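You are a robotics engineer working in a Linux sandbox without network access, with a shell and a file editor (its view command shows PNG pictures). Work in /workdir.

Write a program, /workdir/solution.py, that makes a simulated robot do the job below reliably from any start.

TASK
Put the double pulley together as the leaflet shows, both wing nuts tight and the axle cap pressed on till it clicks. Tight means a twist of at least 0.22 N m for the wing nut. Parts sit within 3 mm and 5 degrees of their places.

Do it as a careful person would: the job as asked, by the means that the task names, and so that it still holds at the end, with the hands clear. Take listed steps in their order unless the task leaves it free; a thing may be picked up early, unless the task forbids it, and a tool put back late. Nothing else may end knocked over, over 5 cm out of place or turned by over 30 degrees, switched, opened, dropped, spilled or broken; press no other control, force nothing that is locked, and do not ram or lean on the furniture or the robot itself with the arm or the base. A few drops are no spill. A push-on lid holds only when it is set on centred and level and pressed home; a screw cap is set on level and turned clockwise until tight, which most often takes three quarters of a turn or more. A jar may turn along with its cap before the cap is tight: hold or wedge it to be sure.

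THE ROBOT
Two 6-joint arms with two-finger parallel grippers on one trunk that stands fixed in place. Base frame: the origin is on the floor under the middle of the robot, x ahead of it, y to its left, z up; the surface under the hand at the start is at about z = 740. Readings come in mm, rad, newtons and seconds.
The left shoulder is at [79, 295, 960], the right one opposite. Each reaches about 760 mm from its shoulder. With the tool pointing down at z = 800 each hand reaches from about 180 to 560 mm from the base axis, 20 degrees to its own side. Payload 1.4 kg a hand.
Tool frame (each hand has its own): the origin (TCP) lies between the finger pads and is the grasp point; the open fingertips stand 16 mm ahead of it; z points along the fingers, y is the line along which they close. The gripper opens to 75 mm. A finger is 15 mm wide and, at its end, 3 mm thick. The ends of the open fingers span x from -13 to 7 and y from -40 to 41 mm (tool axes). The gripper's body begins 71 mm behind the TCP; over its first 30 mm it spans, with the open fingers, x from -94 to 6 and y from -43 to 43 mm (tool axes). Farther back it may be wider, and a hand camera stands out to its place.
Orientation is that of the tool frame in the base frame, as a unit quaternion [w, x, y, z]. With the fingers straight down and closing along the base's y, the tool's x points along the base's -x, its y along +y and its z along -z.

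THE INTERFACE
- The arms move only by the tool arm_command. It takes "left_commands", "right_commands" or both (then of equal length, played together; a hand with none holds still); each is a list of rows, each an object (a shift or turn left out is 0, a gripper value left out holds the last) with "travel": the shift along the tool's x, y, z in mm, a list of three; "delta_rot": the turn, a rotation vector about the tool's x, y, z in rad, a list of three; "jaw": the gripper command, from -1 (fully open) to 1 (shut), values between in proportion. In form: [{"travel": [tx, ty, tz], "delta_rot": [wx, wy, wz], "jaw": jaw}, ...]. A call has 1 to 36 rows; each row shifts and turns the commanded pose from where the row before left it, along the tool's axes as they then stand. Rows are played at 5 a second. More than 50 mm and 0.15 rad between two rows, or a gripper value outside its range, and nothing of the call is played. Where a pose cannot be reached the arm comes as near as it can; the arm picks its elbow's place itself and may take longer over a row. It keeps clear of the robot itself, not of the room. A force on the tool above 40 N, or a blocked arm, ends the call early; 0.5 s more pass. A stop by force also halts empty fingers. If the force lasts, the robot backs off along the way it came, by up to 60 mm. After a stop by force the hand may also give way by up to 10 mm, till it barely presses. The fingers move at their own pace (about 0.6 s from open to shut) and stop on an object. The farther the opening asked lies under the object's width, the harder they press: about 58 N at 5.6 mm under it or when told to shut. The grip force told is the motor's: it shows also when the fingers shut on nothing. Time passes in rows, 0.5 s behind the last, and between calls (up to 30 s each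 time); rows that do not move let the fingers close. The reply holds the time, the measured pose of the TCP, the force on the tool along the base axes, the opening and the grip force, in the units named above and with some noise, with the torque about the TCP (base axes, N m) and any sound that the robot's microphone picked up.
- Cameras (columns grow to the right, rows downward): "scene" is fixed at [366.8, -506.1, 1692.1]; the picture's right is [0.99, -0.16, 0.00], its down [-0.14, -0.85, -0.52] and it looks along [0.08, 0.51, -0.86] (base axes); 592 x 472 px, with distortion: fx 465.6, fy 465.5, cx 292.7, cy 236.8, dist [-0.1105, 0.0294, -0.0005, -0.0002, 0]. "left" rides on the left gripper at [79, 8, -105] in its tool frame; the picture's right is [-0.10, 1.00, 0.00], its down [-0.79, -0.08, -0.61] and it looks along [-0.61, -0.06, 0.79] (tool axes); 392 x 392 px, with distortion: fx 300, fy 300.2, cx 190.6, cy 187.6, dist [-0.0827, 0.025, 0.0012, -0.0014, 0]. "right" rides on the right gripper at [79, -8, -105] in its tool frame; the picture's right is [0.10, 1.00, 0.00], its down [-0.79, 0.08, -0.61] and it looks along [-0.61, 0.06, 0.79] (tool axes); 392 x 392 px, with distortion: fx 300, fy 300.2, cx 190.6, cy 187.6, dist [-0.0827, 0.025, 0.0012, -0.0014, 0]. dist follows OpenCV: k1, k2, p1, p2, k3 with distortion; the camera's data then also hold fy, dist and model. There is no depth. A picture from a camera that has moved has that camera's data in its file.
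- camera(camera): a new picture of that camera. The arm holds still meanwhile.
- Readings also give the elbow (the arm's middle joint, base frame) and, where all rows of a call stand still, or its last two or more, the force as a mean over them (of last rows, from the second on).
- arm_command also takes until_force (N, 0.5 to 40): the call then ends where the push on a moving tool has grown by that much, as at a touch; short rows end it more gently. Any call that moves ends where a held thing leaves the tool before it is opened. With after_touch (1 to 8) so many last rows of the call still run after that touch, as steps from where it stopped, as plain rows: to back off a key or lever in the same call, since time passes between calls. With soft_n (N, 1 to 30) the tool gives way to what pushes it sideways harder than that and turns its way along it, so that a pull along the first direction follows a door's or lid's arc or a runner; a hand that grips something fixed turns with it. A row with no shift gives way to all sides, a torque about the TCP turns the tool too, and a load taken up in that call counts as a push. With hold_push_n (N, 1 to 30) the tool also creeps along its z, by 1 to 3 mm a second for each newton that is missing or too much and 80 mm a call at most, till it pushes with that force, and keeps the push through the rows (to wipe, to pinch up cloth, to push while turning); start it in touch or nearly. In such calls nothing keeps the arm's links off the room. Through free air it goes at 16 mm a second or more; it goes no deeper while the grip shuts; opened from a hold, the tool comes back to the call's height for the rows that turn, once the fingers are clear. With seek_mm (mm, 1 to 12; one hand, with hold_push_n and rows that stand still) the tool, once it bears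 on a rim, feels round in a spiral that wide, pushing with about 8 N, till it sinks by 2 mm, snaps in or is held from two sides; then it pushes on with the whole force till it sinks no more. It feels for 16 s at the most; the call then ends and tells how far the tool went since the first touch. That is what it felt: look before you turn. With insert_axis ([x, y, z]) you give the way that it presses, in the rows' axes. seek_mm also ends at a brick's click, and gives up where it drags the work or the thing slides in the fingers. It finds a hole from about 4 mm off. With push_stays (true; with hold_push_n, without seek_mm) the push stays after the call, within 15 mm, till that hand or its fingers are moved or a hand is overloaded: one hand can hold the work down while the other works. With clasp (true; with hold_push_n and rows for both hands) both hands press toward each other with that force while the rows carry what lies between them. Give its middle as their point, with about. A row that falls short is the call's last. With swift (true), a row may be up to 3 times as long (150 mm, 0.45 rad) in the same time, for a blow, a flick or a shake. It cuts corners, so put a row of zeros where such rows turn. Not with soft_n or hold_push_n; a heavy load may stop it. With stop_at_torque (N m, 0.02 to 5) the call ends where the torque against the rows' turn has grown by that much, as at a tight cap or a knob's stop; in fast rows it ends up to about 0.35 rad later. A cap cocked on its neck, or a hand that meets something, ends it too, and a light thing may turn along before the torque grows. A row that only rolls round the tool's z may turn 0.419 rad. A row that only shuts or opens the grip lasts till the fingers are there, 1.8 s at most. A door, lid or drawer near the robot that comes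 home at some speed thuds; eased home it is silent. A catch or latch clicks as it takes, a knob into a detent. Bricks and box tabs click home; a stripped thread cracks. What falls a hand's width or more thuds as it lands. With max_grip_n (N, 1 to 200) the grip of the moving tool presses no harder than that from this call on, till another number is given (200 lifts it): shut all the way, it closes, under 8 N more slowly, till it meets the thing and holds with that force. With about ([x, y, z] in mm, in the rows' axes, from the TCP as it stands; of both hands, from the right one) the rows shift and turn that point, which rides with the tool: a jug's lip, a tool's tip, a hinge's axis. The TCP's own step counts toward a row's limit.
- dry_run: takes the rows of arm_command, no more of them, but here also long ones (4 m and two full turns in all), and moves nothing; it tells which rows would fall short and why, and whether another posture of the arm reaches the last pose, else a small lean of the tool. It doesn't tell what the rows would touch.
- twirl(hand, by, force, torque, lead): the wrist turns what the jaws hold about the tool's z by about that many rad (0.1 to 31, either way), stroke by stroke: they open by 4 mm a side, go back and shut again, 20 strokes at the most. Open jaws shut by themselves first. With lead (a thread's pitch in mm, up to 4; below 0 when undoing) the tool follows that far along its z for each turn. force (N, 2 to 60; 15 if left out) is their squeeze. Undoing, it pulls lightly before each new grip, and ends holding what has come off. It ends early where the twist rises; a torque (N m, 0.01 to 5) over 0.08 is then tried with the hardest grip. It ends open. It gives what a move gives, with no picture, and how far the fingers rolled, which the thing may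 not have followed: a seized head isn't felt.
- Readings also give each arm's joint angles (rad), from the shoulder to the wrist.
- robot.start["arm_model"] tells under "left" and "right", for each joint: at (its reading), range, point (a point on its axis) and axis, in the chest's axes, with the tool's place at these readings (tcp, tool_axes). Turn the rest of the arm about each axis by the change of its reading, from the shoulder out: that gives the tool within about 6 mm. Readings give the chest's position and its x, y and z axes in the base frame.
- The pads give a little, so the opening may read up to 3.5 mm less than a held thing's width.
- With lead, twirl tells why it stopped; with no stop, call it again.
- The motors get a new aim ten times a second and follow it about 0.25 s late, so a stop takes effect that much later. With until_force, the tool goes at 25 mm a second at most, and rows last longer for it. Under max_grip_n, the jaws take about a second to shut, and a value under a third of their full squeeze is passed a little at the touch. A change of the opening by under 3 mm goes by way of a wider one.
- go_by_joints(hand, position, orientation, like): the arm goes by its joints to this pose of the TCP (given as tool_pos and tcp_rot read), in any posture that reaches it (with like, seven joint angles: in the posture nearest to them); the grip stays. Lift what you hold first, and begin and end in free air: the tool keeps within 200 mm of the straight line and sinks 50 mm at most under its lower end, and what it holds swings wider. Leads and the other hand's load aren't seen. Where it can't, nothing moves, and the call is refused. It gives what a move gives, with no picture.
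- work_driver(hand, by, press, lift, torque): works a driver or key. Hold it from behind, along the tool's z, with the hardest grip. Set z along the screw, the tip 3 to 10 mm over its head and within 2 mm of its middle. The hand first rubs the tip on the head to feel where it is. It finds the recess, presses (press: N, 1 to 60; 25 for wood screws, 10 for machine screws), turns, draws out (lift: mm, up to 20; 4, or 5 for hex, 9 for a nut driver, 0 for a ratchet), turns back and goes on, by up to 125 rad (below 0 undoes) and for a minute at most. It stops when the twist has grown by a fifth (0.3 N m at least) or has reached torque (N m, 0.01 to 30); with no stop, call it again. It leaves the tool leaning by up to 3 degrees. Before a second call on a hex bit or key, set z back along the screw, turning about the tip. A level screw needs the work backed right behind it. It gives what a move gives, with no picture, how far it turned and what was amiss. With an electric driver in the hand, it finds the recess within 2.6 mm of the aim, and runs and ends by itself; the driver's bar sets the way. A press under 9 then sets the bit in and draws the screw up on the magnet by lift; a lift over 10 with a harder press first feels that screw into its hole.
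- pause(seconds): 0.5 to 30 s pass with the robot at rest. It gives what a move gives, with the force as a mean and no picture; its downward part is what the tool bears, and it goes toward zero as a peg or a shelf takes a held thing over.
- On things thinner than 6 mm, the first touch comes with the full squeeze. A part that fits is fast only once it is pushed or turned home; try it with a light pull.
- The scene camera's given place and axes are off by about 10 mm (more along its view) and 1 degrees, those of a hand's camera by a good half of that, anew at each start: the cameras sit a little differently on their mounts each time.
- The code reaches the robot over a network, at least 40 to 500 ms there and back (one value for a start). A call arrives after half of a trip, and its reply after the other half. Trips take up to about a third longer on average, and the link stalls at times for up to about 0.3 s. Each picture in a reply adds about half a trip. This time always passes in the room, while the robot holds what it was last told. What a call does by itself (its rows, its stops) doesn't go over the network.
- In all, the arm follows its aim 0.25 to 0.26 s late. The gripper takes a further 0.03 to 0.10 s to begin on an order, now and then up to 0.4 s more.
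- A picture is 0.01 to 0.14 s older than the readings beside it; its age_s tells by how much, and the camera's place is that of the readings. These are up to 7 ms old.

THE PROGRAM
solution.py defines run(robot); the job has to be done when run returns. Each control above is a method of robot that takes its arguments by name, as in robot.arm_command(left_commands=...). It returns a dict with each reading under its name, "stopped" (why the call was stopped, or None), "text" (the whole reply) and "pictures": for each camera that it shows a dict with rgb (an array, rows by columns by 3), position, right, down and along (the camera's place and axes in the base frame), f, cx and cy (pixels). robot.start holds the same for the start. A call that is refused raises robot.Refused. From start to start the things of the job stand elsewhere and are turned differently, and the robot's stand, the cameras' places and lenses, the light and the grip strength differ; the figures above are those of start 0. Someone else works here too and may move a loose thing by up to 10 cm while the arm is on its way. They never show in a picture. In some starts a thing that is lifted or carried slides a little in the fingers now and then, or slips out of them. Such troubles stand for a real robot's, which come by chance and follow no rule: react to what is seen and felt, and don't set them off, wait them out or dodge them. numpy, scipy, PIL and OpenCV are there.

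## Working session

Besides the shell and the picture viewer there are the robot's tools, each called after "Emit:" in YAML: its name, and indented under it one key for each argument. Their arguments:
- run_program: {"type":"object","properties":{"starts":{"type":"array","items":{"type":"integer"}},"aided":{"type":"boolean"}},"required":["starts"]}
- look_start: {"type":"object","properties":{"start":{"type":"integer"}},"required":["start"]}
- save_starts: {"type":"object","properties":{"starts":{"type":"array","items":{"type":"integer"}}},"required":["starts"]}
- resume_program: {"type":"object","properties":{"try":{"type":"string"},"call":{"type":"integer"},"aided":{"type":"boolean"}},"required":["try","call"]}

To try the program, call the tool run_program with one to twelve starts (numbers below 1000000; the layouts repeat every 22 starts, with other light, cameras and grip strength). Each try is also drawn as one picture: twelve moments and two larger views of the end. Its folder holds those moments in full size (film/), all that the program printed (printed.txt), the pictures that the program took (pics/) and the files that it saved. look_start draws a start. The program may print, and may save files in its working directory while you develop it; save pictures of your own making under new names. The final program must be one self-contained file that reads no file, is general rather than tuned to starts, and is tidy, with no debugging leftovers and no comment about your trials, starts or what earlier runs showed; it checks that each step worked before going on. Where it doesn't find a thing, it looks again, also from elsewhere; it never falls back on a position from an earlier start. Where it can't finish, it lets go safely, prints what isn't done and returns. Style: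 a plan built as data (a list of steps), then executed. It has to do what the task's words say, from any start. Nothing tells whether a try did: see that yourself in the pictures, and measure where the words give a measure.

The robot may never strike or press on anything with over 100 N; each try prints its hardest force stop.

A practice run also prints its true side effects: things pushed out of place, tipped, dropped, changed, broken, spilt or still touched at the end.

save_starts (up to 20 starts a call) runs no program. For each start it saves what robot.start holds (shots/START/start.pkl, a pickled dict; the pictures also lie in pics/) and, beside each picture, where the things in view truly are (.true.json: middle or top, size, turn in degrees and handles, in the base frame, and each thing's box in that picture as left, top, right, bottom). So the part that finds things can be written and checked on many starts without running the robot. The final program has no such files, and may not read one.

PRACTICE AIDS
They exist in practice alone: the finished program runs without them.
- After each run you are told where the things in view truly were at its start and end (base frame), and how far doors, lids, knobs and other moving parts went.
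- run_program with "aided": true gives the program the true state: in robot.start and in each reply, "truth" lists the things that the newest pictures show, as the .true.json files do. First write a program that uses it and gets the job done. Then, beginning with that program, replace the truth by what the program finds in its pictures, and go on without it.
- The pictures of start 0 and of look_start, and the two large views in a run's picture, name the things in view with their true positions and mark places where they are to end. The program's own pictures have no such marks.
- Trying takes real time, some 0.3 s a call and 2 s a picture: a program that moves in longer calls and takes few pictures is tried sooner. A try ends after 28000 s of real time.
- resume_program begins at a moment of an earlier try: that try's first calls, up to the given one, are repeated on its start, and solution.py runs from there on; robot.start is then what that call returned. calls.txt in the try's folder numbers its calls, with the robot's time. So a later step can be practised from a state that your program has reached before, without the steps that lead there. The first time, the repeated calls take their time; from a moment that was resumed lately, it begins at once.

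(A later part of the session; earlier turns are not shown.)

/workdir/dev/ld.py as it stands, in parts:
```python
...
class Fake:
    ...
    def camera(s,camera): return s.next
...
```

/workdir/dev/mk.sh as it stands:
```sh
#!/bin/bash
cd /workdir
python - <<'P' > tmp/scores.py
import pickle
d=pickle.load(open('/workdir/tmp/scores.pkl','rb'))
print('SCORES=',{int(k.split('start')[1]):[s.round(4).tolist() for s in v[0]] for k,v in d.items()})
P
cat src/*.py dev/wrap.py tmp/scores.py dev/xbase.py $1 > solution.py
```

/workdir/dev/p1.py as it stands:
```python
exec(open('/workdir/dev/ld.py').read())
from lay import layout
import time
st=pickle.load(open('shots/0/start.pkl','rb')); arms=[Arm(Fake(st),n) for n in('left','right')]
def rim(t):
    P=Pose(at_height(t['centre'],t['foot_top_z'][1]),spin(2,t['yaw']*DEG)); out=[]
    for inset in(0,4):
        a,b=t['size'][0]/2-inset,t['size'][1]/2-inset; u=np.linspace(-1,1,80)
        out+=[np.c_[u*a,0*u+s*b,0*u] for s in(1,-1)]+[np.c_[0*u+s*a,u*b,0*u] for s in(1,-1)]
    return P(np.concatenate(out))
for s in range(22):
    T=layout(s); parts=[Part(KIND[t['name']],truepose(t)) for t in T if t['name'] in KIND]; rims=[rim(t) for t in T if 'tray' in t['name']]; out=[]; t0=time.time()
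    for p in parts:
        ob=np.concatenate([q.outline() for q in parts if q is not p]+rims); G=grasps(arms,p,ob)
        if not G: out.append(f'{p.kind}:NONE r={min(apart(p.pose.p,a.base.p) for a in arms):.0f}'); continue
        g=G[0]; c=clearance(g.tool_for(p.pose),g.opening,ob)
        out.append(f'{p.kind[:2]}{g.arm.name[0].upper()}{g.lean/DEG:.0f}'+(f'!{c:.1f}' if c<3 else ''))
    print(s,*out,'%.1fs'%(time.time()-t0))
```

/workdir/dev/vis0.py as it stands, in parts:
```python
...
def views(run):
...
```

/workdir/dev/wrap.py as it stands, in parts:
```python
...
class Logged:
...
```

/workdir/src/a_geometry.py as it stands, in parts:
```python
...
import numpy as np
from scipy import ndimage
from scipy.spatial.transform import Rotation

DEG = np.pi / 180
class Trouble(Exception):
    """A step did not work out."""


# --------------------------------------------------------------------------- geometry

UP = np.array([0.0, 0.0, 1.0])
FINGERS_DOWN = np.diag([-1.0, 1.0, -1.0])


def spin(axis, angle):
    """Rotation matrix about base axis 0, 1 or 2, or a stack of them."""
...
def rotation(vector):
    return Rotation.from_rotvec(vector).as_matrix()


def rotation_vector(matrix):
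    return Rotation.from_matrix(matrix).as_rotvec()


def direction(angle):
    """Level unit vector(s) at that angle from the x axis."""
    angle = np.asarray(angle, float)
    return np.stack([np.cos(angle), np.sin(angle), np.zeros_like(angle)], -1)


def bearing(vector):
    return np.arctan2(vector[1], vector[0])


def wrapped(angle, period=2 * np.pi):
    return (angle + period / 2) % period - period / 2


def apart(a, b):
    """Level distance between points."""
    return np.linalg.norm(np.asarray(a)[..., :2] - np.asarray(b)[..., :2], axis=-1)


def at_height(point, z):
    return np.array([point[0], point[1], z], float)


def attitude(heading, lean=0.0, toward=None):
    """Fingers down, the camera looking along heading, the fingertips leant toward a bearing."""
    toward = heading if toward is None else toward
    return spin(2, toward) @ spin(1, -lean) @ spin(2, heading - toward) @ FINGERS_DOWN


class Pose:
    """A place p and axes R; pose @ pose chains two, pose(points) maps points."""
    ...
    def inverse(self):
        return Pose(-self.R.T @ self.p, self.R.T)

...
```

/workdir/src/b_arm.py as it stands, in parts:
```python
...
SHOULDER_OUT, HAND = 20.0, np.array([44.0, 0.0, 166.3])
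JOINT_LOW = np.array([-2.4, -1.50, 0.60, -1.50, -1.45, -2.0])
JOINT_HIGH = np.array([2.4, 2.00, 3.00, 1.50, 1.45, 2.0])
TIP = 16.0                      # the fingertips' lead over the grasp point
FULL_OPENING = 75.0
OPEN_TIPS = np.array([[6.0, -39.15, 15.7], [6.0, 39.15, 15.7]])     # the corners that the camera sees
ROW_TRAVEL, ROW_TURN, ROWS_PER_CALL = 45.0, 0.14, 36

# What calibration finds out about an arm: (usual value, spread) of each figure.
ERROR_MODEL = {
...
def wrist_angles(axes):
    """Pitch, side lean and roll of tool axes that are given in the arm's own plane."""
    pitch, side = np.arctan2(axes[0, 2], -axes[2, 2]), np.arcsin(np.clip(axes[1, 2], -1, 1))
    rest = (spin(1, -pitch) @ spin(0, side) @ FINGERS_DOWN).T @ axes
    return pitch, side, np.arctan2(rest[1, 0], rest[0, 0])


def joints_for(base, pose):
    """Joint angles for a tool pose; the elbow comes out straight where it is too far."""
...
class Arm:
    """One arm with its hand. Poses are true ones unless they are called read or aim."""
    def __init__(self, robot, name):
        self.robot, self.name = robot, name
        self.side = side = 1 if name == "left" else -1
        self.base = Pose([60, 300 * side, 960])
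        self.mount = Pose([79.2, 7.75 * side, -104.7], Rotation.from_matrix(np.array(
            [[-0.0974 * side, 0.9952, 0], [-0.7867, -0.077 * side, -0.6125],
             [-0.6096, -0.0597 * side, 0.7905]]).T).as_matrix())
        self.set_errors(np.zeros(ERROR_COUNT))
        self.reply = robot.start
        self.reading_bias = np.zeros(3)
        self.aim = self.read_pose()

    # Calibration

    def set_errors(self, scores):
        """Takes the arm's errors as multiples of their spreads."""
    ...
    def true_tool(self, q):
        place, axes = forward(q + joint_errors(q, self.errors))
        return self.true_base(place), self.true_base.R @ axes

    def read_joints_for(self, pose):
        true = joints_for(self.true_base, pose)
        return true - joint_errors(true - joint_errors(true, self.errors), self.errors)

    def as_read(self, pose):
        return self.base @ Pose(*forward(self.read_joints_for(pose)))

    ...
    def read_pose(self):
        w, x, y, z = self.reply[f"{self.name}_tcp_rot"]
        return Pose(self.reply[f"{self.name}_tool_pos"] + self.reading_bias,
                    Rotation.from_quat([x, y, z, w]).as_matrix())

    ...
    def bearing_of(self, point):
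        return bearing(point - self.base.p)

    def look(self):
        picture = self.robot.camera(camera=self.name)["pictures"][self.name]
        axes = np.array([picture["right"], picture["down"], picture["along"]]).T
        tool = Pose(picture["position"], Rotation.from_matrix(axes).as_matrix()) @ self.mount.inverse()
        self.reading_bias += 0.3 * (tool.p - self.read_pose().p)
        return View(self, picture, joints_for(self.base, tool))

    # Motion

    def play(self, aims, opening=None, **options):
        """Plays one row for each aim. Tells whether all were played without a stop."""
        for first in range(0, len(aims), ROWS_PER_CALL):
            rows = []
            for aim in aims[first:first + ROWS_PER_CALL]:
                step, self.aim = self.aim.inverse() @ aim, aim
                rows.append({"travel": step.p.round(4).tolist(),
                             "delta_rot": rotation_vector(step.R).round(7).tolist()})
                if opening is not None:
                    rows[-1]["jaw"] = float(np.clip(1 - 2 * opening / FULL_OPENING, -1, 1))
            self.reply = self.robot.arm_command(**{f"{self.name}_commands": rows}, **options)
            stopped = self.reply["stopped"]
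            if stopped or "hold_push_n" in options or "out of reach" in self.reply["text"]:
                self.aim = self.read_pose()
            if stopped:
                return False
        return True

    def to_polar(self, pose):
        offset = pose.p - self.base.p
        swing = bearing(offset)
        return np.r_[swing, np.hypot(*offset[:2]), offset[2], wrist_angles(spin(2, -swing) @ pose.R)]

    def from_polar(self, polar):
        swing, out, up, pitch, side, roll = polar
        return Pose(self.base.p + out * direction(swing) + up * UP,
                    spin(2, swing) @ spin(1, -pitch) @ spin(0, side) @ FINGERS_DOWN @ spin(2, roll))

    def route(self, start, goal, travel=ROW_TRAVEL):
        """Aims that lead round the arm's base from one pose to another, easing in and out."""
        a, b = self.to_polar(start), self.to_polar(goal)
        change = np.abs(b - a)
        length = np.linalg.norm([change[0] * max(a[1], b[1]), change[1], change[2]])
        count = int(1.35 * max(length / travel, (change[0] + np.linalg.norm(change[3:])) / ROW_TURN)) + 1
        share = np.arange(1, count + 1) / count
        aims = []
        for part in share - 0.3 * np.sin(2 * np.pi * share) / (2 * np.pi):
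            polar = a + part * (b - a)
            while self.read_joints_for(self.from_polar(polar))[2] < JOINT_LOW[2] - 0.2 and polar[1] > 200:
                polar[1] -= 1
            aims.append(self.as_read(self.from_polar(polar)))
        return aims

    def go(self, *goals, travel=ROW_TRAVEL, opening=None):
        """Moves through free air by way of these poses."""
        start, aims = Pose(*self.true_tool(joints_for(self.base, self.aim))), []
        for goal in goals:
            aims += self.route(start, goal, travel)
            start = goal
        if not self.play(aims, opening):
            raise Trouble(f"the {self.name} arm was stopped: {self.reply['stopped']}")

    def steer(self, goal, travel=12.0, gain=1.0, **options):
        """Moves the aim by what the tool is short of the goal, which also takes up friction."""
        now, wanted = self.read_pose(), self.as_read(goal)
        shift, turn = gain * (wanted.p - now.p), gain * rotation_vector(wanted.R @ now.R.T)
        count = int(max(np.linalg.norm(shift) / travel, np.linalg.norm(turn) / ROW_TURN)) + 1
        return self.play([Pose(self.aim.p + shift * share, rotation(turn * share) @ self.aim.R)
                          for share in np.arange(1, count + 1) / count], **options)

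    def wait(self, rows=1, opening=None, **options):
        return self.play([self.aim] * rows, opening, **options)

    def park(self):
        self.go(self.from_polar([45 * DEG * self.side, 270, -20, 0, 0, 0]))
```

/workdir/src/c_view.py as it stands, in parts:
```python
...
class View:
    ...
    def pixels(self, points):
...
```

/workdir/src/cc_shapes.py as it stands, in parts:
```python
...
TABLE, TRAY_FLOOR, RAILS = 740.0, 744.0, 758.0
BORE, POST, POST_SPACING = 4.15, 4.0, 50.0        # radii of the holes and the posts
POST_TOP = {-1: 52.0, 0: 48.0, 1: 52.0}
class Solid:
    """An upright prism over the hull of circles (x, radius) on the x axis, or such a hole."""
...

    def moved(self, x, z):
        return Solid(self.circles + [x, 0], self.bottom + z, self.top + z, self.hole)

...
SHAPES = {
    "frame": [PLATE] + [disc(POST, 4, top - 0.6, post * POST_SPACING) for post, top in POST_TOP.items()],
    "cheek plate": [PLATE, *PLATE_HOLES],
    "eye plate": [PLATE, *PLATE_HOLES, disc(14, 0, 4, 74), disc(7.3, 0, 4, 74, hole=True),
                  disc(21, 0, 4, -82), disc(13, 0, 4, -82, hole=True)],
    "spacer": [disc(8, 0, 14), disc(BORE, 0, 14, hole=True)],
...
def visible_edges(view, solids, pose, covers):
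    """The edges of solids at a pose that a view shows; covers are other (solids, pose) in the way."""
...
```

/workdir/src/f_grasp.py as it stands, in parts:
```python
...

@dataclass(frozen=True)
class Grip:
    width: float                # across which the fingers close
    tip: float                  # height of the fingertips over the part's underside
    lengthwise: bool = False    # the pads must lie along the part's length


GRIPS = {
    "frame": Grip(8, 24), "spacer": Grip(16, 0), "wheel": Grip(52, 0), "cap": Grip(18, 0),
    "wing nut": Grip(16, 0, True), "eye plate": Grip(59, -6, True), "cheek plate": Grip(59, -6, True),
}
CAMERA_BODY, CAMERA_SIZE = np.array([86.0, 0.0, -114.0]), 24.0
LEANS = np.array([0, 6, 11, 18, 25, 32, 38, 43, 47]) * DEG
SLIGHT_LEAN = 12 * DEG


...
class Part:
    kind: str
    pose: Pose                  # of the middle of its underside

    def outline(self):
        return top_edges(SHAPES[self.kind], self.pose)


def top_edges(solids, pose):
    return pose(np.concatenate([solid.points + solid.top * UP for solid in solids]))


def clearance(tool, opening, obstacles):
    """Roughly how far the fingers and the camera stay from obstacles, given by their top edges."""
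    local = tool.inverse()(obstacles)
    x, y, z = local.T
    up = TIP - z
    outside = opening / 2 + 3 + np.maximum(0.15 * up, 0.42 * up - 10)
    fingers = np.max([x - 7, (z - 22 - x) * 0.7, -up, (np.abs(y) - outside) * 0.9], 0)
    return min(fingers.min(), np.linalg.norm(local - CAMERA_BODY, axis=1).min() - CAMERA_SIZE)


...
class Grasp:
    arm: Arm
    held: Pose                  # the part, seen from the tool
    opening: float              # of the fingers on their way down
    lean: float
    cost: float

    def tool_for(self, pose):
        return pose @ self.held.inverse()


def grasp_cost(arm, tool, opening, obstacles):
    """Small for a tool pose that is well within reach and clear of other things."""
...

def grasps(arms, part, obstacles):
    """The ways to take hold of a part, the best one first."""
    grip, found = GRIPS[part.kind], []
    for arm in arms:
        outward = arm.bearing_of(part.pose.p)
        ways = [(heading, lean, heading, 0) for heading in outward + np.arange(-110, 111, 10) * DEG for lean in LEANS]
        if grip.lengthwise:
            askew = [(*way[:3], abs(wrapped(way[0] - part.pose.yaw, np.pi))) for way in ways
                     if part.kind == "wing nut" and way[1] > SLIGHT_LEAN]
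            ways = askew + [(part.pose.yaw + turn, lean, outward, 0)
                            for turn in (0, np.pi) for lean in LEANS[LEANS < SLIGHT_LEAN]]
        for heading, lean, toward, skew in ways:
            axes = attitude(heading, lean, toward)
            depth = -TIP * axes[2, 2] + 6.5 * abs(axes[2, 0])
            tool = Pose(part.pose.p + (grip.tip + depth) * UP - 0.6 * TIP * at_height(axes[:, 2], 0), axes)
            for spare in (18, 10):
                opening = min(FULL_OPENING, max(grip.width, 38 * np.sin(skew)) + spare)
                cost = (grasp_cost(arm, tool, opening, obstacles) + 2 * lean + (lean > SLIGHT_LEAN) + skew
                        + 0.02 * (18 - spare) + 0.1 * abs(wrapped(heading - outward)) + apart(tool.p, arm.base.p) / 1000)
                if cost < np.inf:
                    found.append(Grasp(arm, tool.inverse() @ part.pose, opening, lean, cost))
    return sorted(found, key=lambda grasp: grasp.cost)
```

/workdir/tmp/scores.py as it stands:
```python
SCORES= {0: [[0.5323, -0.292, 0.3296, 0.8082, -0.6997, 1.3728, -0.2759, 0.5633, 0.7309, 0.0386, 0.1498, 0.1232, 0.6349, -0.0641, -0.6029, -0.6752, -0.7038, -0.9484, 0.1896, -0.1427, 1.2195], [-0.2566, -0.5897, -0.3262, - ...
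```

```bash
cd /workdir && python - <<'E'
s=open('src/b_arm.py').read()
s=s.replace("JOINT_LOW = np.array([-2.4, -1.50, 0.60,","JOINT_LOW = np.array([-2.4, -1.50, 0.52,").replace("< JOINT_LOW[2] - 0.2 and","< JOINT_LOW[2] - 0.04 and")
s=s.replace("ROW_TRAVEL, ROW_TURN, ROWS_PER_CALL = 45.0, 0.14, 36\n","ROW_TRAVEL, ROW_TURN, ROWS_PER_CALL = 45.0, 0.14, 36\nCRUISE = 850.0                  # height of the tool on its way across the table\n")
s=s[:s.index("    # Motion")]+'''    # Motion

    def play(self, aims, opening=None, **options):
        """Plays one row for each aim. Tells whether all were played without a stop."""
        self.parked = False
        for first in range(0, len(aims), ROWS_PER_CALL):
            rows = []
            for aim in aims[first:first + ROWS_PER_CALL]:
                step, self.aim = self.aim.inverse() @ aim, aim
                rows.append({"travel": step.p.round(4).tolist(),
                             "delta_rot": rotation_vector(step.R).round(7).tolist()})
                if opening is not None:
                    rows[-1]["jaw"] = float(np.clip(1 - 2 * opening / FULL_OPENING, -1, 1))
            self.reply = self.robot.arm_command(**{f"{self.name}_commands": rows}, **options)
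            stopped = self.reply["stopped"]
            if stopped or "hold_push_n" in options or "out of reach" in self.reply["text"]:
                self.aim = self.read_pose()
            if stopped and "left the tool" in stopped:
                raise Slipped(f"it slipped out of the {self.name} hand")
            if stopped:
                return False
        return True

    def move(self, aims, opening=None):
        """Plays rows that are not meant to be stopped, and comes to rest."""
        if not self.play(aims + aims[-1:], opening):
            raise Trouble(f"the {self.name} arm was {self.reply['stopped']}")

    def to_polar(self, pose):
        offset = pose.p - self.base.p
        swing = bearing(offset)
        return np.r_[swing, np.hypot(*offset[:2]), offset[2], wrist_angles(spin(2, -swing) @ pose.R)]

    def from_polar(self, polar):
        swing, out, up, pitch, side, roll = polar
        return Pose(self.base.p + out * direction(swing) + up * UP,
                    spin(2, swing) @ spin(1, -pitch) @ spin(0, side) @ FINGERS_DOWN @ spin(2, roll))

    def route(self, start, goal, travel):
        """Aims that lead round the arm's base from one pose to another, easing in and out."""
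        a, b = self.to_polar(start), self.to_polar(goal)
        change = np.abs(b - a)
        length = np.linalg.norm([change[0] * max(a[1], b[1]), change[1], change[2]])
        count = int(1.35 * max(length / travel, (change[0] + np.linalg.norm(change[3:])) / ROW_TURN)) + 1
        share = np.arange(1, count + 1) / count
        aims = []
        for part in share - 0.3 * np.sin(2 * np.pi * share) / (2 * np.pi):
            polar = a + part * (b - a)
            while self.read_joints_for(self.from_polar(polar))[2] < JOINT_LOW[2] - 0.04 and polar[1] > 200:
                polar[1] -= 1
            aims.append(self.as_read(self.from_polar(polar)))
        return aims

    def go(self, *goals, travel=ROW_TRAVEL, opening=None):
        """Moves through free air by way of these poses."""
        start, aims = Pose(*self.true_tool(joints_for(self.base, self.aim))), []
        for goal in goals:
            aims += self.route(start, goal, travel)
            start = goal
        self.move(aims, opening)

    def fly(self, goal, opening=None):
        """Rises clear of everything on the table, crosses it and comes down to a pose."""
        if self.pose.p[2] < CRUISE - 15:
            self.go(Pose(at_height(self.pose.p, CRUISE), self.pose.R), travel=25)
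        self.go(Pose(at_height(goal.p, max(CRUISE, goal.p[2] + 12)), goal.R), goal, travel=35, opening=opening)

    def steer(self, goal, travel=10.0, level=False):
        """Moves the aim by what the tool is short of the goal, which also takes up friction."""
        now, wanted = self.read_pose(), self.as_read(goal)
        shift, turn = wanted.p - now.p, rotation_vector(wanted.R @ now.R.T)
        self.shift(at_height(shift, 0) if level else shift, travel, turn)

    def shift(self, shift, travel=10.0, turn=np.zeros(3)):
        count = int(max(np.linalg.norm(shift) / travel, np.linalg.norm(turn) / ROW_TURN)) + 1
        self.move([Pose(self.aim.p + shift * share, rotation(turn * share) @ self.aim.R)
                   for share in np.arange(1, count + 1) / count])

    def lag(self):
        """How far the tool stays above its aim; this grows as it presses on something."""
        return self.read_pose().p[2] - self.aim.p[2]

    def touch_down(self, most):
        """Goes on down till the tool bears lightly on something. Tells whether it does."""
        free = self.lag()
        for _ in range(int(np.ceil(most / 4))):
            self.shift(-4 * UP, travel=2.1)
            if self.lag() > free + 3:
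                return True
        return False

    def set_jaws(self, opening):
        self.move([self.aim] * 3, opening)

    def park(self):
        if not self.parked:
            self.fly(self.from_polar([45 * DEG * self.side, 270, -40, 0, 0, 0]), FULL_OPENING)
            self.parked = True
'''
s=s.replace("        self.aim = self.read_pose()\n\n    # Calibration","        self.aim = self.read_pose()\n        self.parked = False\n\n    # Calibration")
open('src/b_arm.py','w').write(s)
s=open('src/a_geometry.py').read()
s=s.replace('''    """A step did not work out."""
''','''    """A step did not work out."""


class Slipped(Trouble):
    """A part has left the hand that held it."""


class Lost(Trouble):
    """A part is not where it was last seen."""
''')
open('src/a_geometry.py','w').write(s)
s=open('src/f_grasp.py').read()
s=s.replace("np.array([86.0, 0.0, -114.0]), 24.0","np.array([81.5, 0.0, -128.0]), 22.0").replace("[0, 6, 11, 18, 25, 32, 38, 43, 47]","[0, 6, 11, 18, 25, 32, 38, 43, 47, 51]")
s=s.replace('''    pose: Pose                  # of the middle of its underside

    def outline(self):
        return top_edges(SHAPES[self.kind], self.pose)


def top_edges(solids, pose):
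    return pose(np.concatenate([solid.points + solid.top * UP for solid in solids]))
''','''    pose: Pose                  # of the middle of its underside
    fitted: list = field(default_factory=list)      # solids of the parts that were put on it

    @property
    def solids(self):
        return SHAPES[self.kind] + self.fitted

    def outline(self):
        return self.pose(np.concatenate([solid.points + solid.top * UP for solid in self.solids]))
''')
s=s[:s.index("def grasps(")]+'''def approaches(part, outward):
    """Headings, leans and side leans from which a part can be gripped, and how askew it then lies."""
    headings = outward + np.arange(-110, 111, 10) * DEG
    if not GRIPS[part.kind].lengthwise:
        return [(heading, lean, 0, 0) for heading in headings for lean in LEANS]
    ways = [(part.pose.yaw + turn, lean, side * DEG, 0) for turn in (0, np.pi) for lean in LEANS
            for side in ((0,) if part.kind == "wing nut" else (0, 5, -5, 10, -10))]
    if part.kind == "wing nut":
        ways += [(heading, lean, 0, abs(wrapped(heading - part.pose.yaw, np.pi)))
                 for heading in headings for lean in LEANS[LEANS > SLIGHT_LEAN]]
    return ways


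def grasps(arms, part, obstacles):
    """The ways to take hold of a part, the best one first."""
    grip, found = GRIPS[part.kind], []
    for arm in arms:
        outward = arm.bearing_of(part.pose.p)
        for heading, lean, side, skew in approaches(part, outward):
            axes = attitude(heading, lean) @ spin(0, side)
            height = grip.tip + TIP * np.cos(lean) + 6.5 * np.sin(lean)
            effort = 2 * (lean + abs(side)) + (lean > SLIGHT_LEAN) + skew + 0.1 * abs(wrapped(heading - outward))
            for spare, depth, penalty in ((18, 0.6, 0), (10, 0.6, 0.15), (18, 1.05, 0.5)):
                tool = Pose(part.pose.p + height * UP - depth * TIP * at_height(axes[:, 2], 0), axes)
                opening = min(FULL_OPENING, max(grip.width, 38 * np.sin(skew)) + spare)
                cost = grasp_cost(arm, tool, opening, obstacles) + effort + penalty + apart(tool.p, arm.base.p) / 1000
                if cost < np.inf:
                    found.append(Grasp(arm, tool.inverse() @ part.pose, opening, lean > SLIGHT_LEAN, cost))
    return sorted(found, key=lambda grasp: grasp.cost)
'''
s=s.replace("    lean: float\n    cost: float","    makeshift: bool             # good enough to shift the part, but not to fit it\n    cost: float")
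open('src/f_grasp.py','w').write(s)
E
sed -i 's/{g.lean\/DEG:.0f}/{np.degrees(np.arccos(g.held.R[2,2]*-1)):.0f}/' dev/p1.py; python dev/p1.py | grep -E 'NONE|^(0|12|17|19) '
cat > src/g_handle.py <<'E'


# --------------------------------------------------------------------------- handling parts

WORK_SPOT = np.array([290.0, 0.0, TABLE])
HOVER = 32.0                    # height over a grasp from which the part is looked at
GOOD_FIT = 0.33                 # least strength of an outline that is really there
TAP_OFFSETS = [np.zeros(3)] * 2 + [radius * direction(2.4 * count) for count, radius in enumerate(np.linspace(0.8, 2.4, 14))]


def turn_range(part):
    return 0.0 if part.kind in ("spacer", "wheel", "cap") else 5 * DEG


class Handling:
    """The two arms, what is known of the table, and the skills to shift parts on it."""

    def __init__(self, robot):
        self.arms = [Arm(robot, name) for name in ("left", "right")]
        self.parts, self.trays = [], []
        self.pulley = None

    def other(self, arm):
        return self.arms[arm is self.arms[0]]

    def obstacles(self, *but):
        return np.concatenate([part.outline() for part in self.parts if part not in but]
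                              + [tray.rim() for tray in self.trays] + [np.zeros((1, 3))])

    # Picking up and putting down

    def refit(self, view, part, covers=(), rise=0.0):
        pose, strength = fit_outline([view], part.solids, part.pose, 5, turn_range(part), rise, covers)
        if strength < GOOD_FIT:
            raise Lost(f"the {part.kind} is not where it was")
        part.pose = pose

    def refit_held(self, view, part, grasp):
        part.pose = view.tool @ grasp.held
        self.refit(view, part, rise=2.0 * (GRIPS[part.kind].tip != 0))
        grasp.held = view.tool.inverse() @ part.pose

    def pick_up(self, part, grasp):
        arm, grip = grasp.arm, GRIPS[part.kind]
        self.other(arm).park()
        arm.fly(grasp.tool_for(part.pose) + HOVER * UP, grasp.opening)
        self.refit(arm.look(), part)
        goal = grasp.tool_for(part.pose)
        on_floor = part.pose.p[2] + grip.tip < TRAY_FLOOR + 2
        for height in (16, 6 - min(grip.tip, 0)) if on_floor else (16, 7, 0):
            arm.steer(goal + height * UP)
        if on_floor:
            arm.touch_down(16)
        arm.set_jaws(0)
        if not grip.width - 4 < arm.opening < (grip.width + 2 if part.kind != "wing nut" else 40):
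            raise Lost(f"the fingers did not close on the {part.kind}")
        grasp.held = arm.pose.inverse() @ part.pose
        short = arm.pose.p[2] - goal.p[2]
        if on_floor and grip.tip == 0:
            grasp.held.p += arm.pose.R[2] * short * (short < 6.5)
            grasp.makeshift |= short >= 6.5
        across = at_height(arm.pose.R[:, 1], 0) @ arm.pose.R
        grasp.held.p -= across * grasp.held.p[1] / across[1]

    def put_down(self, part, grasp, pose):
        arm, goal = grasp.arm, grasp.tool_for(pose)
        arm.fly(goal + 25 * UP)
        arm.steer(goal + (7 - min(GRIPS[part.kind].tip, 0)) * UP)
        arm.touch_down(20)
        rest = arm.pose @ grasp.held
        part.pose = Pose(at_height(rest.p, pose.p[2]), spin(2, rest.yaw))
        arm.shift(4 * UP)
        arm.set_jaws(grasp.opening)
        arm.shift(HOVER * UP, travel=15)

    def free_spots(self, part, near, margin):
        """Places on the bare table with room for a part, the one nearest to a place first."""
        spots = np.array([(x, y, TABLE) for x in range(250, 520, 20) for y in range(-420, 421, 20)])
        room = spatial.cKDTree(self.obstacles(part)[:, :2]).query(spots[:, :2])[0]
        spots = spots[(room > margin) & ~np.any([tray.holds(spots) for tray in self.trays] + [room < 0], 0)]
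        return spots[np.argsort(apart(spots, near))]

    def bring_near(self, part, grasp):
        """Sets a held part down where the same hand can take it again from straight above."""
        arm, obstacles = grasp.arm, self.obstacles(part)
        size = apart(part.outline(), part.pose.p).max()
        for spot in self.free_spots(part, arm.base.p + 380 * direction(-0.3 * arm.side), size + 30):
            turns = np.arange(-60, 61, 20) * DEG + arm.bearing_of(spot) - bearing(-grasp.tool_for(Pose(spot)).R[:, 0])
            poses = [Pose(spot, spin(2, turn)) for turn in sorted(turns, key=lambda turn: abs(turn - turns[3]))]
            for pose in poses if 230 < apart(spot, arm.base.p) < 440 else []:
                if grasp_cost(arm, grasp.tool_for(pose), grasp.opening, obstacles) < 0.1:
                    return self.put_down(part, grasp, pose)
        raise Trouble(f"there is no room to set the {part.kind} down")

    def take(self, part):
        """Picks a part up so that it can be fitted, bringing it nearer first if need be."""
        for _ in range(3):
            found = grasps(self.arms, part, self.obstacles(part))
            if not found:
                raise Trouble(f"the {part.kind} is out of reach")
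            self.pick_up(part, found[0])
            if not found[0].makeshift:
                return found[0]
            self.bring_near(part, found[0])
        raise Trouble(f"no good hold was found on the {part.kind}")

    # Fitting parts

    def seat_turn(self, part, grasp, post, level):
        """How a held part is best turned against the frame for the hand to set it on a post."""
        obstacles = np.r_[self.obstacles(part, self.pulley), [
            point for point in self.pulley.outline()
            if apart(point, self.pulley.pose([post * POST_SPACING, 0, 0])) > POST + 1 and "plate" not in part.kind
        ] or np.zeros((0, 3))]

        def cost(turn):
            tool = grasp.tool_for(self.pulley.pose @ Pose([post * POST_SPACING, 0, level + 2], spin(2, turn)))
            return (grasp_cost(grasp.arm, tool, GRIPS[part.kind].width + 12, obstacles)
                    + 0.3 * abs(tool.R[:, 0] @ self.pulley.pose.R[:, 0]))

        return min(np.arange(0, 360, 180 if "plate" in part.kind else 10) * DEG, key=cost)

    def line_up(self, part, grasp, over, offset):
        """Steers a held part by sight till it hangs just over the posts; over(gap) is the tool's pose for that."""
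        arm, blind = grasp.arm, "plate" in part.kind

        def measure():
            view = arm.look()
            self.refit_held(view, part, grasp)
            self.refit(view, self.pulley, [(part.solids, part.pose)], rise=1.5)

        if blind:
            aside = over(0).R[:, 1] * np.sign((arm.base.p - over(0).p) @ over(0).R[:, 1])
            arm.steer(over(18) + 70 * at_height(aside, 0), travel=25)
            measure()
            arm.steer(over(16) + offset, travel=25)
        else:
            arm.steer(over(12) + offset)
            measure()
        arm.steer(over(6) + offset)
        arm.steer(over(2.5) + offset)
        for _ in range(4):
            if not blind:
                measure()
            if apart(arm.pose.p, over(0).p + offset) < 0.6:
                break
            arm.steer(over(2.5) + offset, level=True)

    def find_post(self, part, grasp, seat, top):
        """Taps a held part on a post till it slides on."""
        arm = grasp.arm

        def over(gap):
            return grasp.tool_for(self.pulley.pose @ Pose(at_height(seat.p, top + gap), seat.R))

        arm.fly(over(26))
        for offset in TAP_OFFSETS:
            self.line_up(part, grasp, over, offset)
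            arm.shift(-(arm.pose.p[2] - over(-8).p[2]) * UP, travel=2.5)
            gap = arm.pose.p[2] - over(0).p[2]
            if gap < -3.5:
                return
            if GRIPS[part.kind].tip == 0:
                sight = grasp.held.p - arm.true_mount.p
                grasp.held.p += sight * gap / sight[2]
            arm.shift(24 * UP)
        raise Trouble(f"the {part.kind} does not go onto its post")

    def slip_on(self, part, post, level):
        """Slips a part down a post, or a plate down all three, onto what is there already."""
        grasp = self.take(part)
        arm, turn = grasp.arm, self.seat_turn(part, grasp, post, level)
        seat = Pose([post * POST_SPACING, 0, level], spin(2, turn))
        self.find_post(part, grasp, seat, POST_TOP[1 if "plate" in part.kind else post])
        goal = grasp.tool_for(self.pulley.pose @ seat)
        while arm.pose.p[2] > goal.p[2] + 3:
            height = arm.pose.p[2]
            arm.steer(Pose(at_height(goal.p, max(height - 9, goal.p[2] + 1)), goal.R), travel=4)
            if arm.pose.p[2] > height - 0.7:
                break
        if arm.pose.p[2] > goal.p[2] + 6 or apart(arm.pose.p, goal.p) > 6:
            raise Trouble(f"the {part.kind} does not go down its post")
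        arm.set_jaws(GRIPS[part.kind].width + 12)
        self.parts.remove(part)
        self.pulley.fitted += [solid.moved(seat.p[0], level, np.cos(turn) < 0) for solid in part.solids]

    def set_out_frame(self):
        """Stands the frame crosswise between the arms."""
        frame = self.pulley
        spot = self.free_spots(frame, WORK_SPOT, 0)[0]
        obstacles = self.obstacles(frame)
        options = [(grasp, Pose(WORK_SPOT, spin(2, turn * np.pi / 2)))
                   for grasp in grasps(self.arms, frame, obstacles)[:150] for turn in (1, -1)]
        grasp, pose = min(options, key=lambda option: option[0].cost + grasp_cost(
            option[0].arm, option[0].tool_for(option[1]), option[0].opening, obstacles))
        self.pick_up(frame, grasp)
        self.put_down(frame, grasp, pose)
        self.refit(grasp.arm.look(), frame)
E
python - <<'E'
s=open('/workdir/src/a_geometry.py').read().replace("from scipy import ndimage\n","from scipy import ndimage, spatial\n"); open('/workdir/src/a_geometry.py','w').write(s)
s=open('/workdir/src/cc_shapes.py').read().replace('''    def moved(self, x, z):
        return Solid(self.circles + [x, 0], self.bottom + z''','''    def moved(self, x, z, reverse=False):
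        return Solid(self.circles * [-1 if reverse else 1, 1] + [x, 0], self.bottom + z'''); open('/workdir/src/cc_shapes.py','w').write(s)
s=open('/workdir/src/f_grasp.py').read().replace('''def clearance(''','''@dataclass
class Tray:
    pose: Pose                  # of its middle, at the height of its rim
    half: np.ndarray            # half its length and width

    def rim(self):
        corners = np.array([[1, 1], [-1, 1], [-1, -1], [1, -1], [1, 1]])
        square = np.array([np.interp(np.arange(0, 4, 1 / 80), range(5), column) for column in corners.T]).T
        return self.pose(np.pad(np.r_[square * self.half, square * (self.half - 4)], ((0, 0), (0, 1))))

    def holds(self, points):
        return (np.abs(self.pose.inverse()(points)[..., :2]) < self.half).all(-1)


def clearance('''); open('/workdir/src/f_grasp.py','w').write(s)
E
cat > dev/hooks.py <<'E'

START=int(os.getcwd().split('start')[-1].split('_')[0])
KIND={'pulley frame':'frame','brass spacer':'spacer','pulley wheel':'wheel','axle cap':'cap','wing nut':'wing nut','eye plate':'eye plate','cheek plate':'cheek plate'}
TRACE=open('trace.txt','w'); ROBOT=None
def tr(*a): print(f'[{ROBOT.n} {ROBOT.time:.0f}s]',*a,file=TRACE,flush=True)
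def truepose(t):
    p=Pose(at_height(t['centre'],t['foot_top_z'][0]),spin(2,t['yaw']*DEG))
    return p@Pose([7.5,0,0]) if t['name']=='eye plate' else p
def _overlay(v,solids,pose,covers,name,k=2):
    im=cv2.resize(v.rgb,None,fx=k,fy=k,interpolation=cv2.INTER_CUBIC); P,N=visible_edges(v,solids,pose,covers)
    for u in (v.pixels(P)+.5)*k-.5: cv2.circle(im,(int(u[0]*16),int(u[1]*16)),14,(0,255,0),-1,cv2.LINE_AA,4)
    cv2.imwrite(name+'.jpg',im[:,:,::-1],[1,85])
_fit=fit_outline; os.makedirs('ov',exist_ok=True)
def fit_outline(views,solids,pose,reach=4.0,turn=0.0,rise=0.0,covers=()):
    p,s=_fit(views,solids,pose,reach,turn,rise,covers)
    kind=[k for k,v in SHAPES.items() if v[0] is solids[0] and v[1:2]==solids[1:2] and (len(v)==len(solids) or k=='frame')]; kind=kind[0] if kind else '?'
    tr('   fit',kind,p.p,'%.1f'%np.degrees(p.yaw),'d',p.p-pose.p,'%.1f'%np.degrees(wrapped(p.yaw-pose.yaw)),'s=%.2f'%s)
    if reach>0.5: _overlay(views[0],solids,p,covers,f'ov/{ROBOT.n:04d}_{kind.replace(" ","")}')
    return p,s
_play=Arm.play
def _p(a,aims,opening=None,**o):
    try: return _play(a,aims,opening,**o)
    finally:
        r=a.reply; P=a.pose
        tr('     ',a.name[0],sys._getframe(3).f_code.co_name,len(aims),P.p,'h%.1f'%np.degrees(bearing(-P.R[:,0])),'lag',a.read_pose().p-a.aim.p,'F',a.force,'Mz',r[a.name+'_moment'][2],'w',a.opening,(r['stopped'] or '')[:110],[l for l in r['text'].split('\n') if 'sound' in l or 'reach' in l or 'heard' in l] or '')
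Arm.play=_p
def traced(cls,*names):
    for n in names:
        def w(f=getattr(cls,n),n=n):
            def g(s,*a,**k):
                tr(n,*[x.kind if isinstance(x,Part) else f'{x.arm.name} held {x.held.p} lean {np.degrees(np.arccos(-x.held.R[2,2])):.0f} cost {x.cost:.2f}' if isinstance(x,Grasp) else x for x in a if not isinstance(x,(Pose,View)) and not callable(x)])
                return f(s,*a,**k)
            return g
        setattr(cls,n,w())
def from_truth(job,robot):
    for a,sc in zip(job.arms,SCORES[START]): a.set_errors(np.array(sc)); a.park()
    robot.camera(camera='scene'); T=robot.truth
    job.parts=[Part(KIND[t['name']],truepose(t)) for t in T if t['name'] in KIND]
    job.trays=[Tray(Pose(at_height(t['centre'],t['foot_top_z'][1]),spin(2,t['yaw']*DEG)),np.array(t['size'][:2])/2) for t in T if 'tray' in t['name']]
    job.pulley=[p for p in job.parts if p.kind=='frame'][0]
def save(job,name):
    d=dict(parts=[(p.kind,p.pose.p,p.pose.R,[(x.circles,x.bottom,x.top,x.hole) for x in p.fitted]) for p in job.parts],trays=[(t.pose.p,t.pose.R,t.half) for t in job.trays],arms=[(a.scores,a.aim.p,a.aim.R,a.reading_bias,a.parked) for a in job.arms])
    pickle.dump(d,open(f'ck_{ROBOT.n}.pkl','wb')); print('checkpoint',name,ROBOT.n,ROBOT.time)
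def load(job,path):
    d=pickle.load(open('/workdir/runs/'+path,'rb'))
    job.parts=[Part(k,Pose(p,R),[Solid(*x) for x in f]) for k,p,R,f in d['parts']]; job.trays=[Tray(Pose(p,R),h) for p,R,h in d['trays']]
    job.pulley=[p for p in job.parts if p.kind=='frame'][0]
    for a,(sc,p,R,b,pk) in zip(job.arms,d['arms']): a.set_errors(sc); a.aim=Pose(p,R); a.reading_bias=b; a.parked=pk
E
cat > dev/x4.py <<'E'
traced(Handling,'pick_up','put_down','line_up','slip_on','find_post')
def run(robot):
    global ROBOT
    ROBOT=robot=Logged(robot); job=Handling(robot); from_truth(job,robot)
    job.set_out_frame(); save(job,'frame')
    for kind,post,level in[('spacer',-1,4),('spacer',1,4),('wheel',0,4),('eye plate',0,18),('spacer',-1,22),('spacer',1,22),('wheel',0,22),('cheek plate',0,36)]:
        part=min([p for p in job.parts if p.kind==kind],key=lambda p:apart(p.pose.p,WORK_SPOT))
        job.slip_on(part,post,level); save(job,kind)
    for a in job.arms: a.park()
    save(job,'end')
E
sed -i 's#dev/xbase.py#dev/hooks.py#' dev/mk.sh; dev/mk.sh dev/x4.py
```

```text
0 frL0 whR0 chL5 eyL0 spR0!-4.6 spL0 whR0 spR47 spR0 wiL18 wiR0 caL0 2.8s
12 frL0 whL0 chL15 eyL0 spR51 spR0 whR43 spL38 spL18 wiR0 wiR6 caR0 3.1s
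17 frL0 whR25 chL0 eyL0 spR0 spL0 whR0 spR47 spR25 wiL0 wiR0 caR32 2.6s
19 frR0 whR43 chL0 eyL0 spR38 spR0 whR0 spR43 spL32 wiR47 wiR0 caR32 3.4s
```

Emit:
run_program:
  starts: [4,2,7]
  aided: true

```text
start 4: the program crashed; ended at 243 s after 127 calls; force stops 0; side effects: pulley middle is still touched; pulley base is still touched; picture: runs/012_start4/film.png
truly, at the start (base frame, mm): pulley frame middle [425.0, 100.0, 766.0], turned 36.0 degrees; pulley wheel middle [409.0, -417.0, 746.0], turned -164.0 degrees; cheek plate middle [573.0, 341.0, 760.0], turned -77.0 degrees; eye plate middle [471.0, 319.0, 760.0], turned -77.0 degrees; brass spacer middle [299.0, -282.0, 747.0], turned 57.0 degrees; brass spacer middle [561.0, -13.0, 747.0], turned -53.0 degrees; pulley wheel middle [592.0, -265.0, 750.0], turned 165.0 degrees; brass spacer middle [485.0, -7.0, 747.0], turned 20.0 degrees; brass spacer middle [555.0, -156.0, 751.0], turned -10.0 degrees; wing nut middle [519.0, -95.0, 750.0], turned 58.0 degrees; wing nut middle [629.0, -9.0, 750.0], turned -64.0 degrees; axle cap middle [400.0, -155.0, 751.0], turned -104.0 degrees; wheel tray middle [518.0, -247.0, 747.0], turned -90.0 degrees; plate tray middle [525.0, 326.0, 749.0], turned -77.0 degrees
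truly, at the end (base frame, mm): pulley frame middle [251.0, -490.0, 918.0], turned 46.0 degrees; pulley wheel middle [409.0, -417.0, 746.0], turned -164.0 degrees; cheek plate middle [573.0, 341.0, 760.0], turned -77.0 degrees; eye plate middle [221.0, 12.0, 807.0], turned -91.0 degrees; brass spacer middle [299.0, -282.0, 747.0], turned 57.0 degrees; brass spacer middle [286.0, -454.0, 903.0], turned -124.0 degrees; pulley wheel middle [251.0, -490.0, 902.0], turned -143.0 degrees; brass spacer middle [217.0, -526.0, 902.0], turned 27.0 degrees; brass spacer middle [558.0, -156.0, 751.0], turned -10.0 degrees; wing nut middle [519.0, -95.0, 750.0], turned 58.0 degrees; wing nut middle [629.0, -9.0, 750.0], turned -64.0 degrees; axle cap middle [403.0, -156.0, 751.0], turned -103.0 degrees; wheel tray middle [522.0, -247.0, 747.0], turned -90.0 degrees; plate tray middle [525.0, 326.0, 749.0], turned -77.0 degrees
checkpoint frame 19 41.2
checkpoint spacer 48 95.7
checkpoint spacer 86 163.8
checkpoint wheel 115 212.6
Traceback (most recent call last):
  File "solution.py", line 1098, in run
    job.slip_on(part,post,level); save(job,kind)
    ~~~~~~~~~~~^^^^^^^^^^^^^^^^^
  File "solution.py", line 1074, in g
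    return f(s,*a,**k)
  File "solution.py", line 1003, in slip_on
    self.find_post(part, grasp, seat, POST_TOP[1 if "plate" in part.kind else post])
    ~~~~~~~~~~~~~~^^^^^^^^^^^^^^^^^^^^^^^^^^^^^^^^^^^^^^^^^^^^^^^^^^^^^^^^^^^^^^^^^^
  File "solution.py", line 1074, in g
    return f(s,*a,**k)
  File "solution.py", line 987, in find_post
    self.line_up(part, grasp, over, offset)
    ~~~~~~~~~~~~^^^^^^^^^^^^^^^^^^^^^^^^^^^
  File "solution.py", line 1074, in g
    return f(s,*a,**k)
  File "solution.py", line 964, in line_up
    measure()
    ~~~~~~~^^
  File "solution.py", line 959, in measure
    self.refit(view, self.pulley, [(part.solids, part.pose)], rise=1.5)
    ~~~~~~~~~~^^^^^^^^^^^^^^^^^^^^^^^^^^^^^^^^^^^^^^^^^^^^^^^^^^^^^^^^^
  File "solution.py", line 864, in refit
    raise Lost(f"the {part.kind} is not where it was")
<run_path>.Lost: the frame is not where it was

start 2: the program crashed; ended at 69 s after 46 calls; force stops 0; side effects: pulley spacer1 is still touched; picture: runs/012_start2/film.png
truly, at the start (base frame, mm): pulley frame middle [390.0, 189.0, 766.0], turned -81.0 degrees; pulley wheel middle [436.0, -231.0, 750.0], turned -12.0 degrees; cheek plate middle [539.0, 439.0, 760.0], turned -92.0 degrees; eye plate middle [434.0, 444.0, 760.0], turned -92.0 degrees; brass spacer middle [621.0, -337.0, 747.0], turned -112.0 degrees; brass spacer middle [333.0, -159.0, 747.0], turned 28.0 degrees; pulley wheel middle [475.0, -356.0, 746.0], turned 119.0 degrees; brass spacer middle [629.0, 41.0, 747.0], turned -95.0 degrees; brass spacer middle [522.0, 61.0, 747.0], turned -158.0 degrees; wing nut middle [671.0, -72.0, 750.0], turned -108.0 degrees; wing nut middle [608.0, 105.0, 750.0], turned -118.0 degrees; axle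 cap middle [559.0, -188.0, 751.0], turned 16.0 degrees; plate tray middle [489.0, 436.0, 749.0], turned -92.0 degrees
truly, at the end (base frame, mm): pulley frame middle [291.0, 0.0, 766.0], turned -90.0 degrees; pulley wheel middle [436.0, -231.0, 750.0], turned -12.0 degrees; cheek plate middle [539.0, 439.0, 760.0], turned -92.0 degrees; eye plate middle [434.0, 444.0, 760.0], turned -92.0 degrees; brass spacer middle [621.0, -337.0, 747.0], turned -112.0 degrees; brass spacer middle [292.0, 50.0, 784.0], turned 0.0 degrees; pulley wheel middle [475.0, -356.0, 746.0], turned 119.0 degrees; brass spacer middle [629.0, 41.0, 747.0], turned -95.0 degrees; brass spacer middle [522.0, 61.0, 747.0], turned -158.0 degrees; wing nut middle [608.0, 105.0, 750.0], turned -118.0 degrees; plate tray middle [489.0, 436.0, 749.0], turned -92.0 degrees; wheel tray middle [518.0, -147.0, 747.0], turned -90.0 degrees
checkpoint frame 19 30.1
Traceback (most recent call last):
  File "solution.py", line 1098, in run
    job.slip_on(part,post,level); save(job,kind)
    ~~~~~~~~~~~^^^^^^^^^^^^^^^^^
  File "solution.py", line 1074, in g
    return f(s,*a,**k)
  File "solution.py", line 1011, in slip_on
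    raise Trouble(f"the {part.kind} does not go down its post")
<run_path>.Trouble: the spacer does not go down its post

start 7: the program crashed; ended at 51 s after 27 calls; force stops 0; side effects: pulley wheel tray is still touched; picture: runs/012_start7/film.png
truly, at the start (base frame, mm): pulley frame middle [417.0, 60.0, 766.0], turned 143.0 degrees; pulley wheel middle [642.0, 130.0, 746.0], turned 177.0 degrees; cheek plate middle [591.0, 380.0, 760.0], turned -91.0 degrees; eye plate middle [486.0, 383.0, 760.0], turned -91.0 degrees; brass spacer middle [430.0, -91.0, 747.0], turned -18.0 degrees; brass spacer middle [556.0, -300.0, 751.0], turned -63.0 degrees; pulley wheel middle [638.0, -247.0, 750.0], turned 180.0 degrees; brass spacer middle [590.0, -365.0, 747.0], turned 84.0 degrees; brass spacer middle [523.0, -184.0, 751.0], turned 112.0 degrees; wing nut middle [448.0, -361.0, 750.0], turned -38.0 degrees; wing nut middle [653.0, -389.0, 750.0], turned 112.0 degrees; axle cap middle [297.0, -114.0, 747.0], turned 160.0 degrees; plate tray middle [541.0, 376.0, 749.0], turned -91.0 degrees
truly, at the end (base frame, mm): pulley frame middle [289.0, -1.0, 766.0], turned 90.0 degrees; pulley wheel middle [642.0, 130.0, 746.0], turned 177.0 degrees; cheek plate middle [591.0, 380.0, 760.0], turned -91.0 degrees; eye plate middle [486.0, 383.0, 760.0], turned -91.0 degrees; brass spacer middle [428.0, -108.0, 747.0], turned -36.0 degrees; brass spacer middle [553.0, -297.0, 751.0], turned -63.0 degrees; pulley wheel middle [635.0, -245.0, 750.0], turned 179.0 degrees; brass spacer middle [590.0, -365.0, 747.0], turned 84.0 degrees; brass spacer middle [521.0, -180.0, 751.0], turned 111.0 degrees; wing nut middle [448.0, -361.0,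 750.0], turned -38.0 degrees; wing nut middle [653.0, -389.0, 750.0], turned 112.0 degrees; axle cap middle [297.0, -114.0, 747.0], turned 160.0 degrees; wheel tray middle [565.0, -194.0, 747.0], turned -91.0 degrees; plate tray middle [541.0, 376.0, 749.0], turned -91.0 degrees
checkpoint frame 19 31.3
Traceback (most recent call last):
  File "solution.py", line 1098, in run
    job.slip_on(part,post,level); save(job,kind)
    ~~~~~~~~~~~^^^^^^^^^^^^^^^^^
  File "solution.py", line 1074, in g
    return f(s,*a,**k)
  File "solution.py", line 1000, in slip_on
    grasp = self.take(part)
  File "solution.py", line 930, in take
    self.pick_up(part, found[0])
    ~~~~~~~~~~~~^^^^^^^^^^^^^^^^
  File "solution.py", line 1074, in g
    return f(s,*a,**k)
  File "solution.py", line 885, in pick_up
    raise Lost(f"the fingers did not close on the {part.kind}")
<run_path>.Lost: the fingers did not close on the spacer
```

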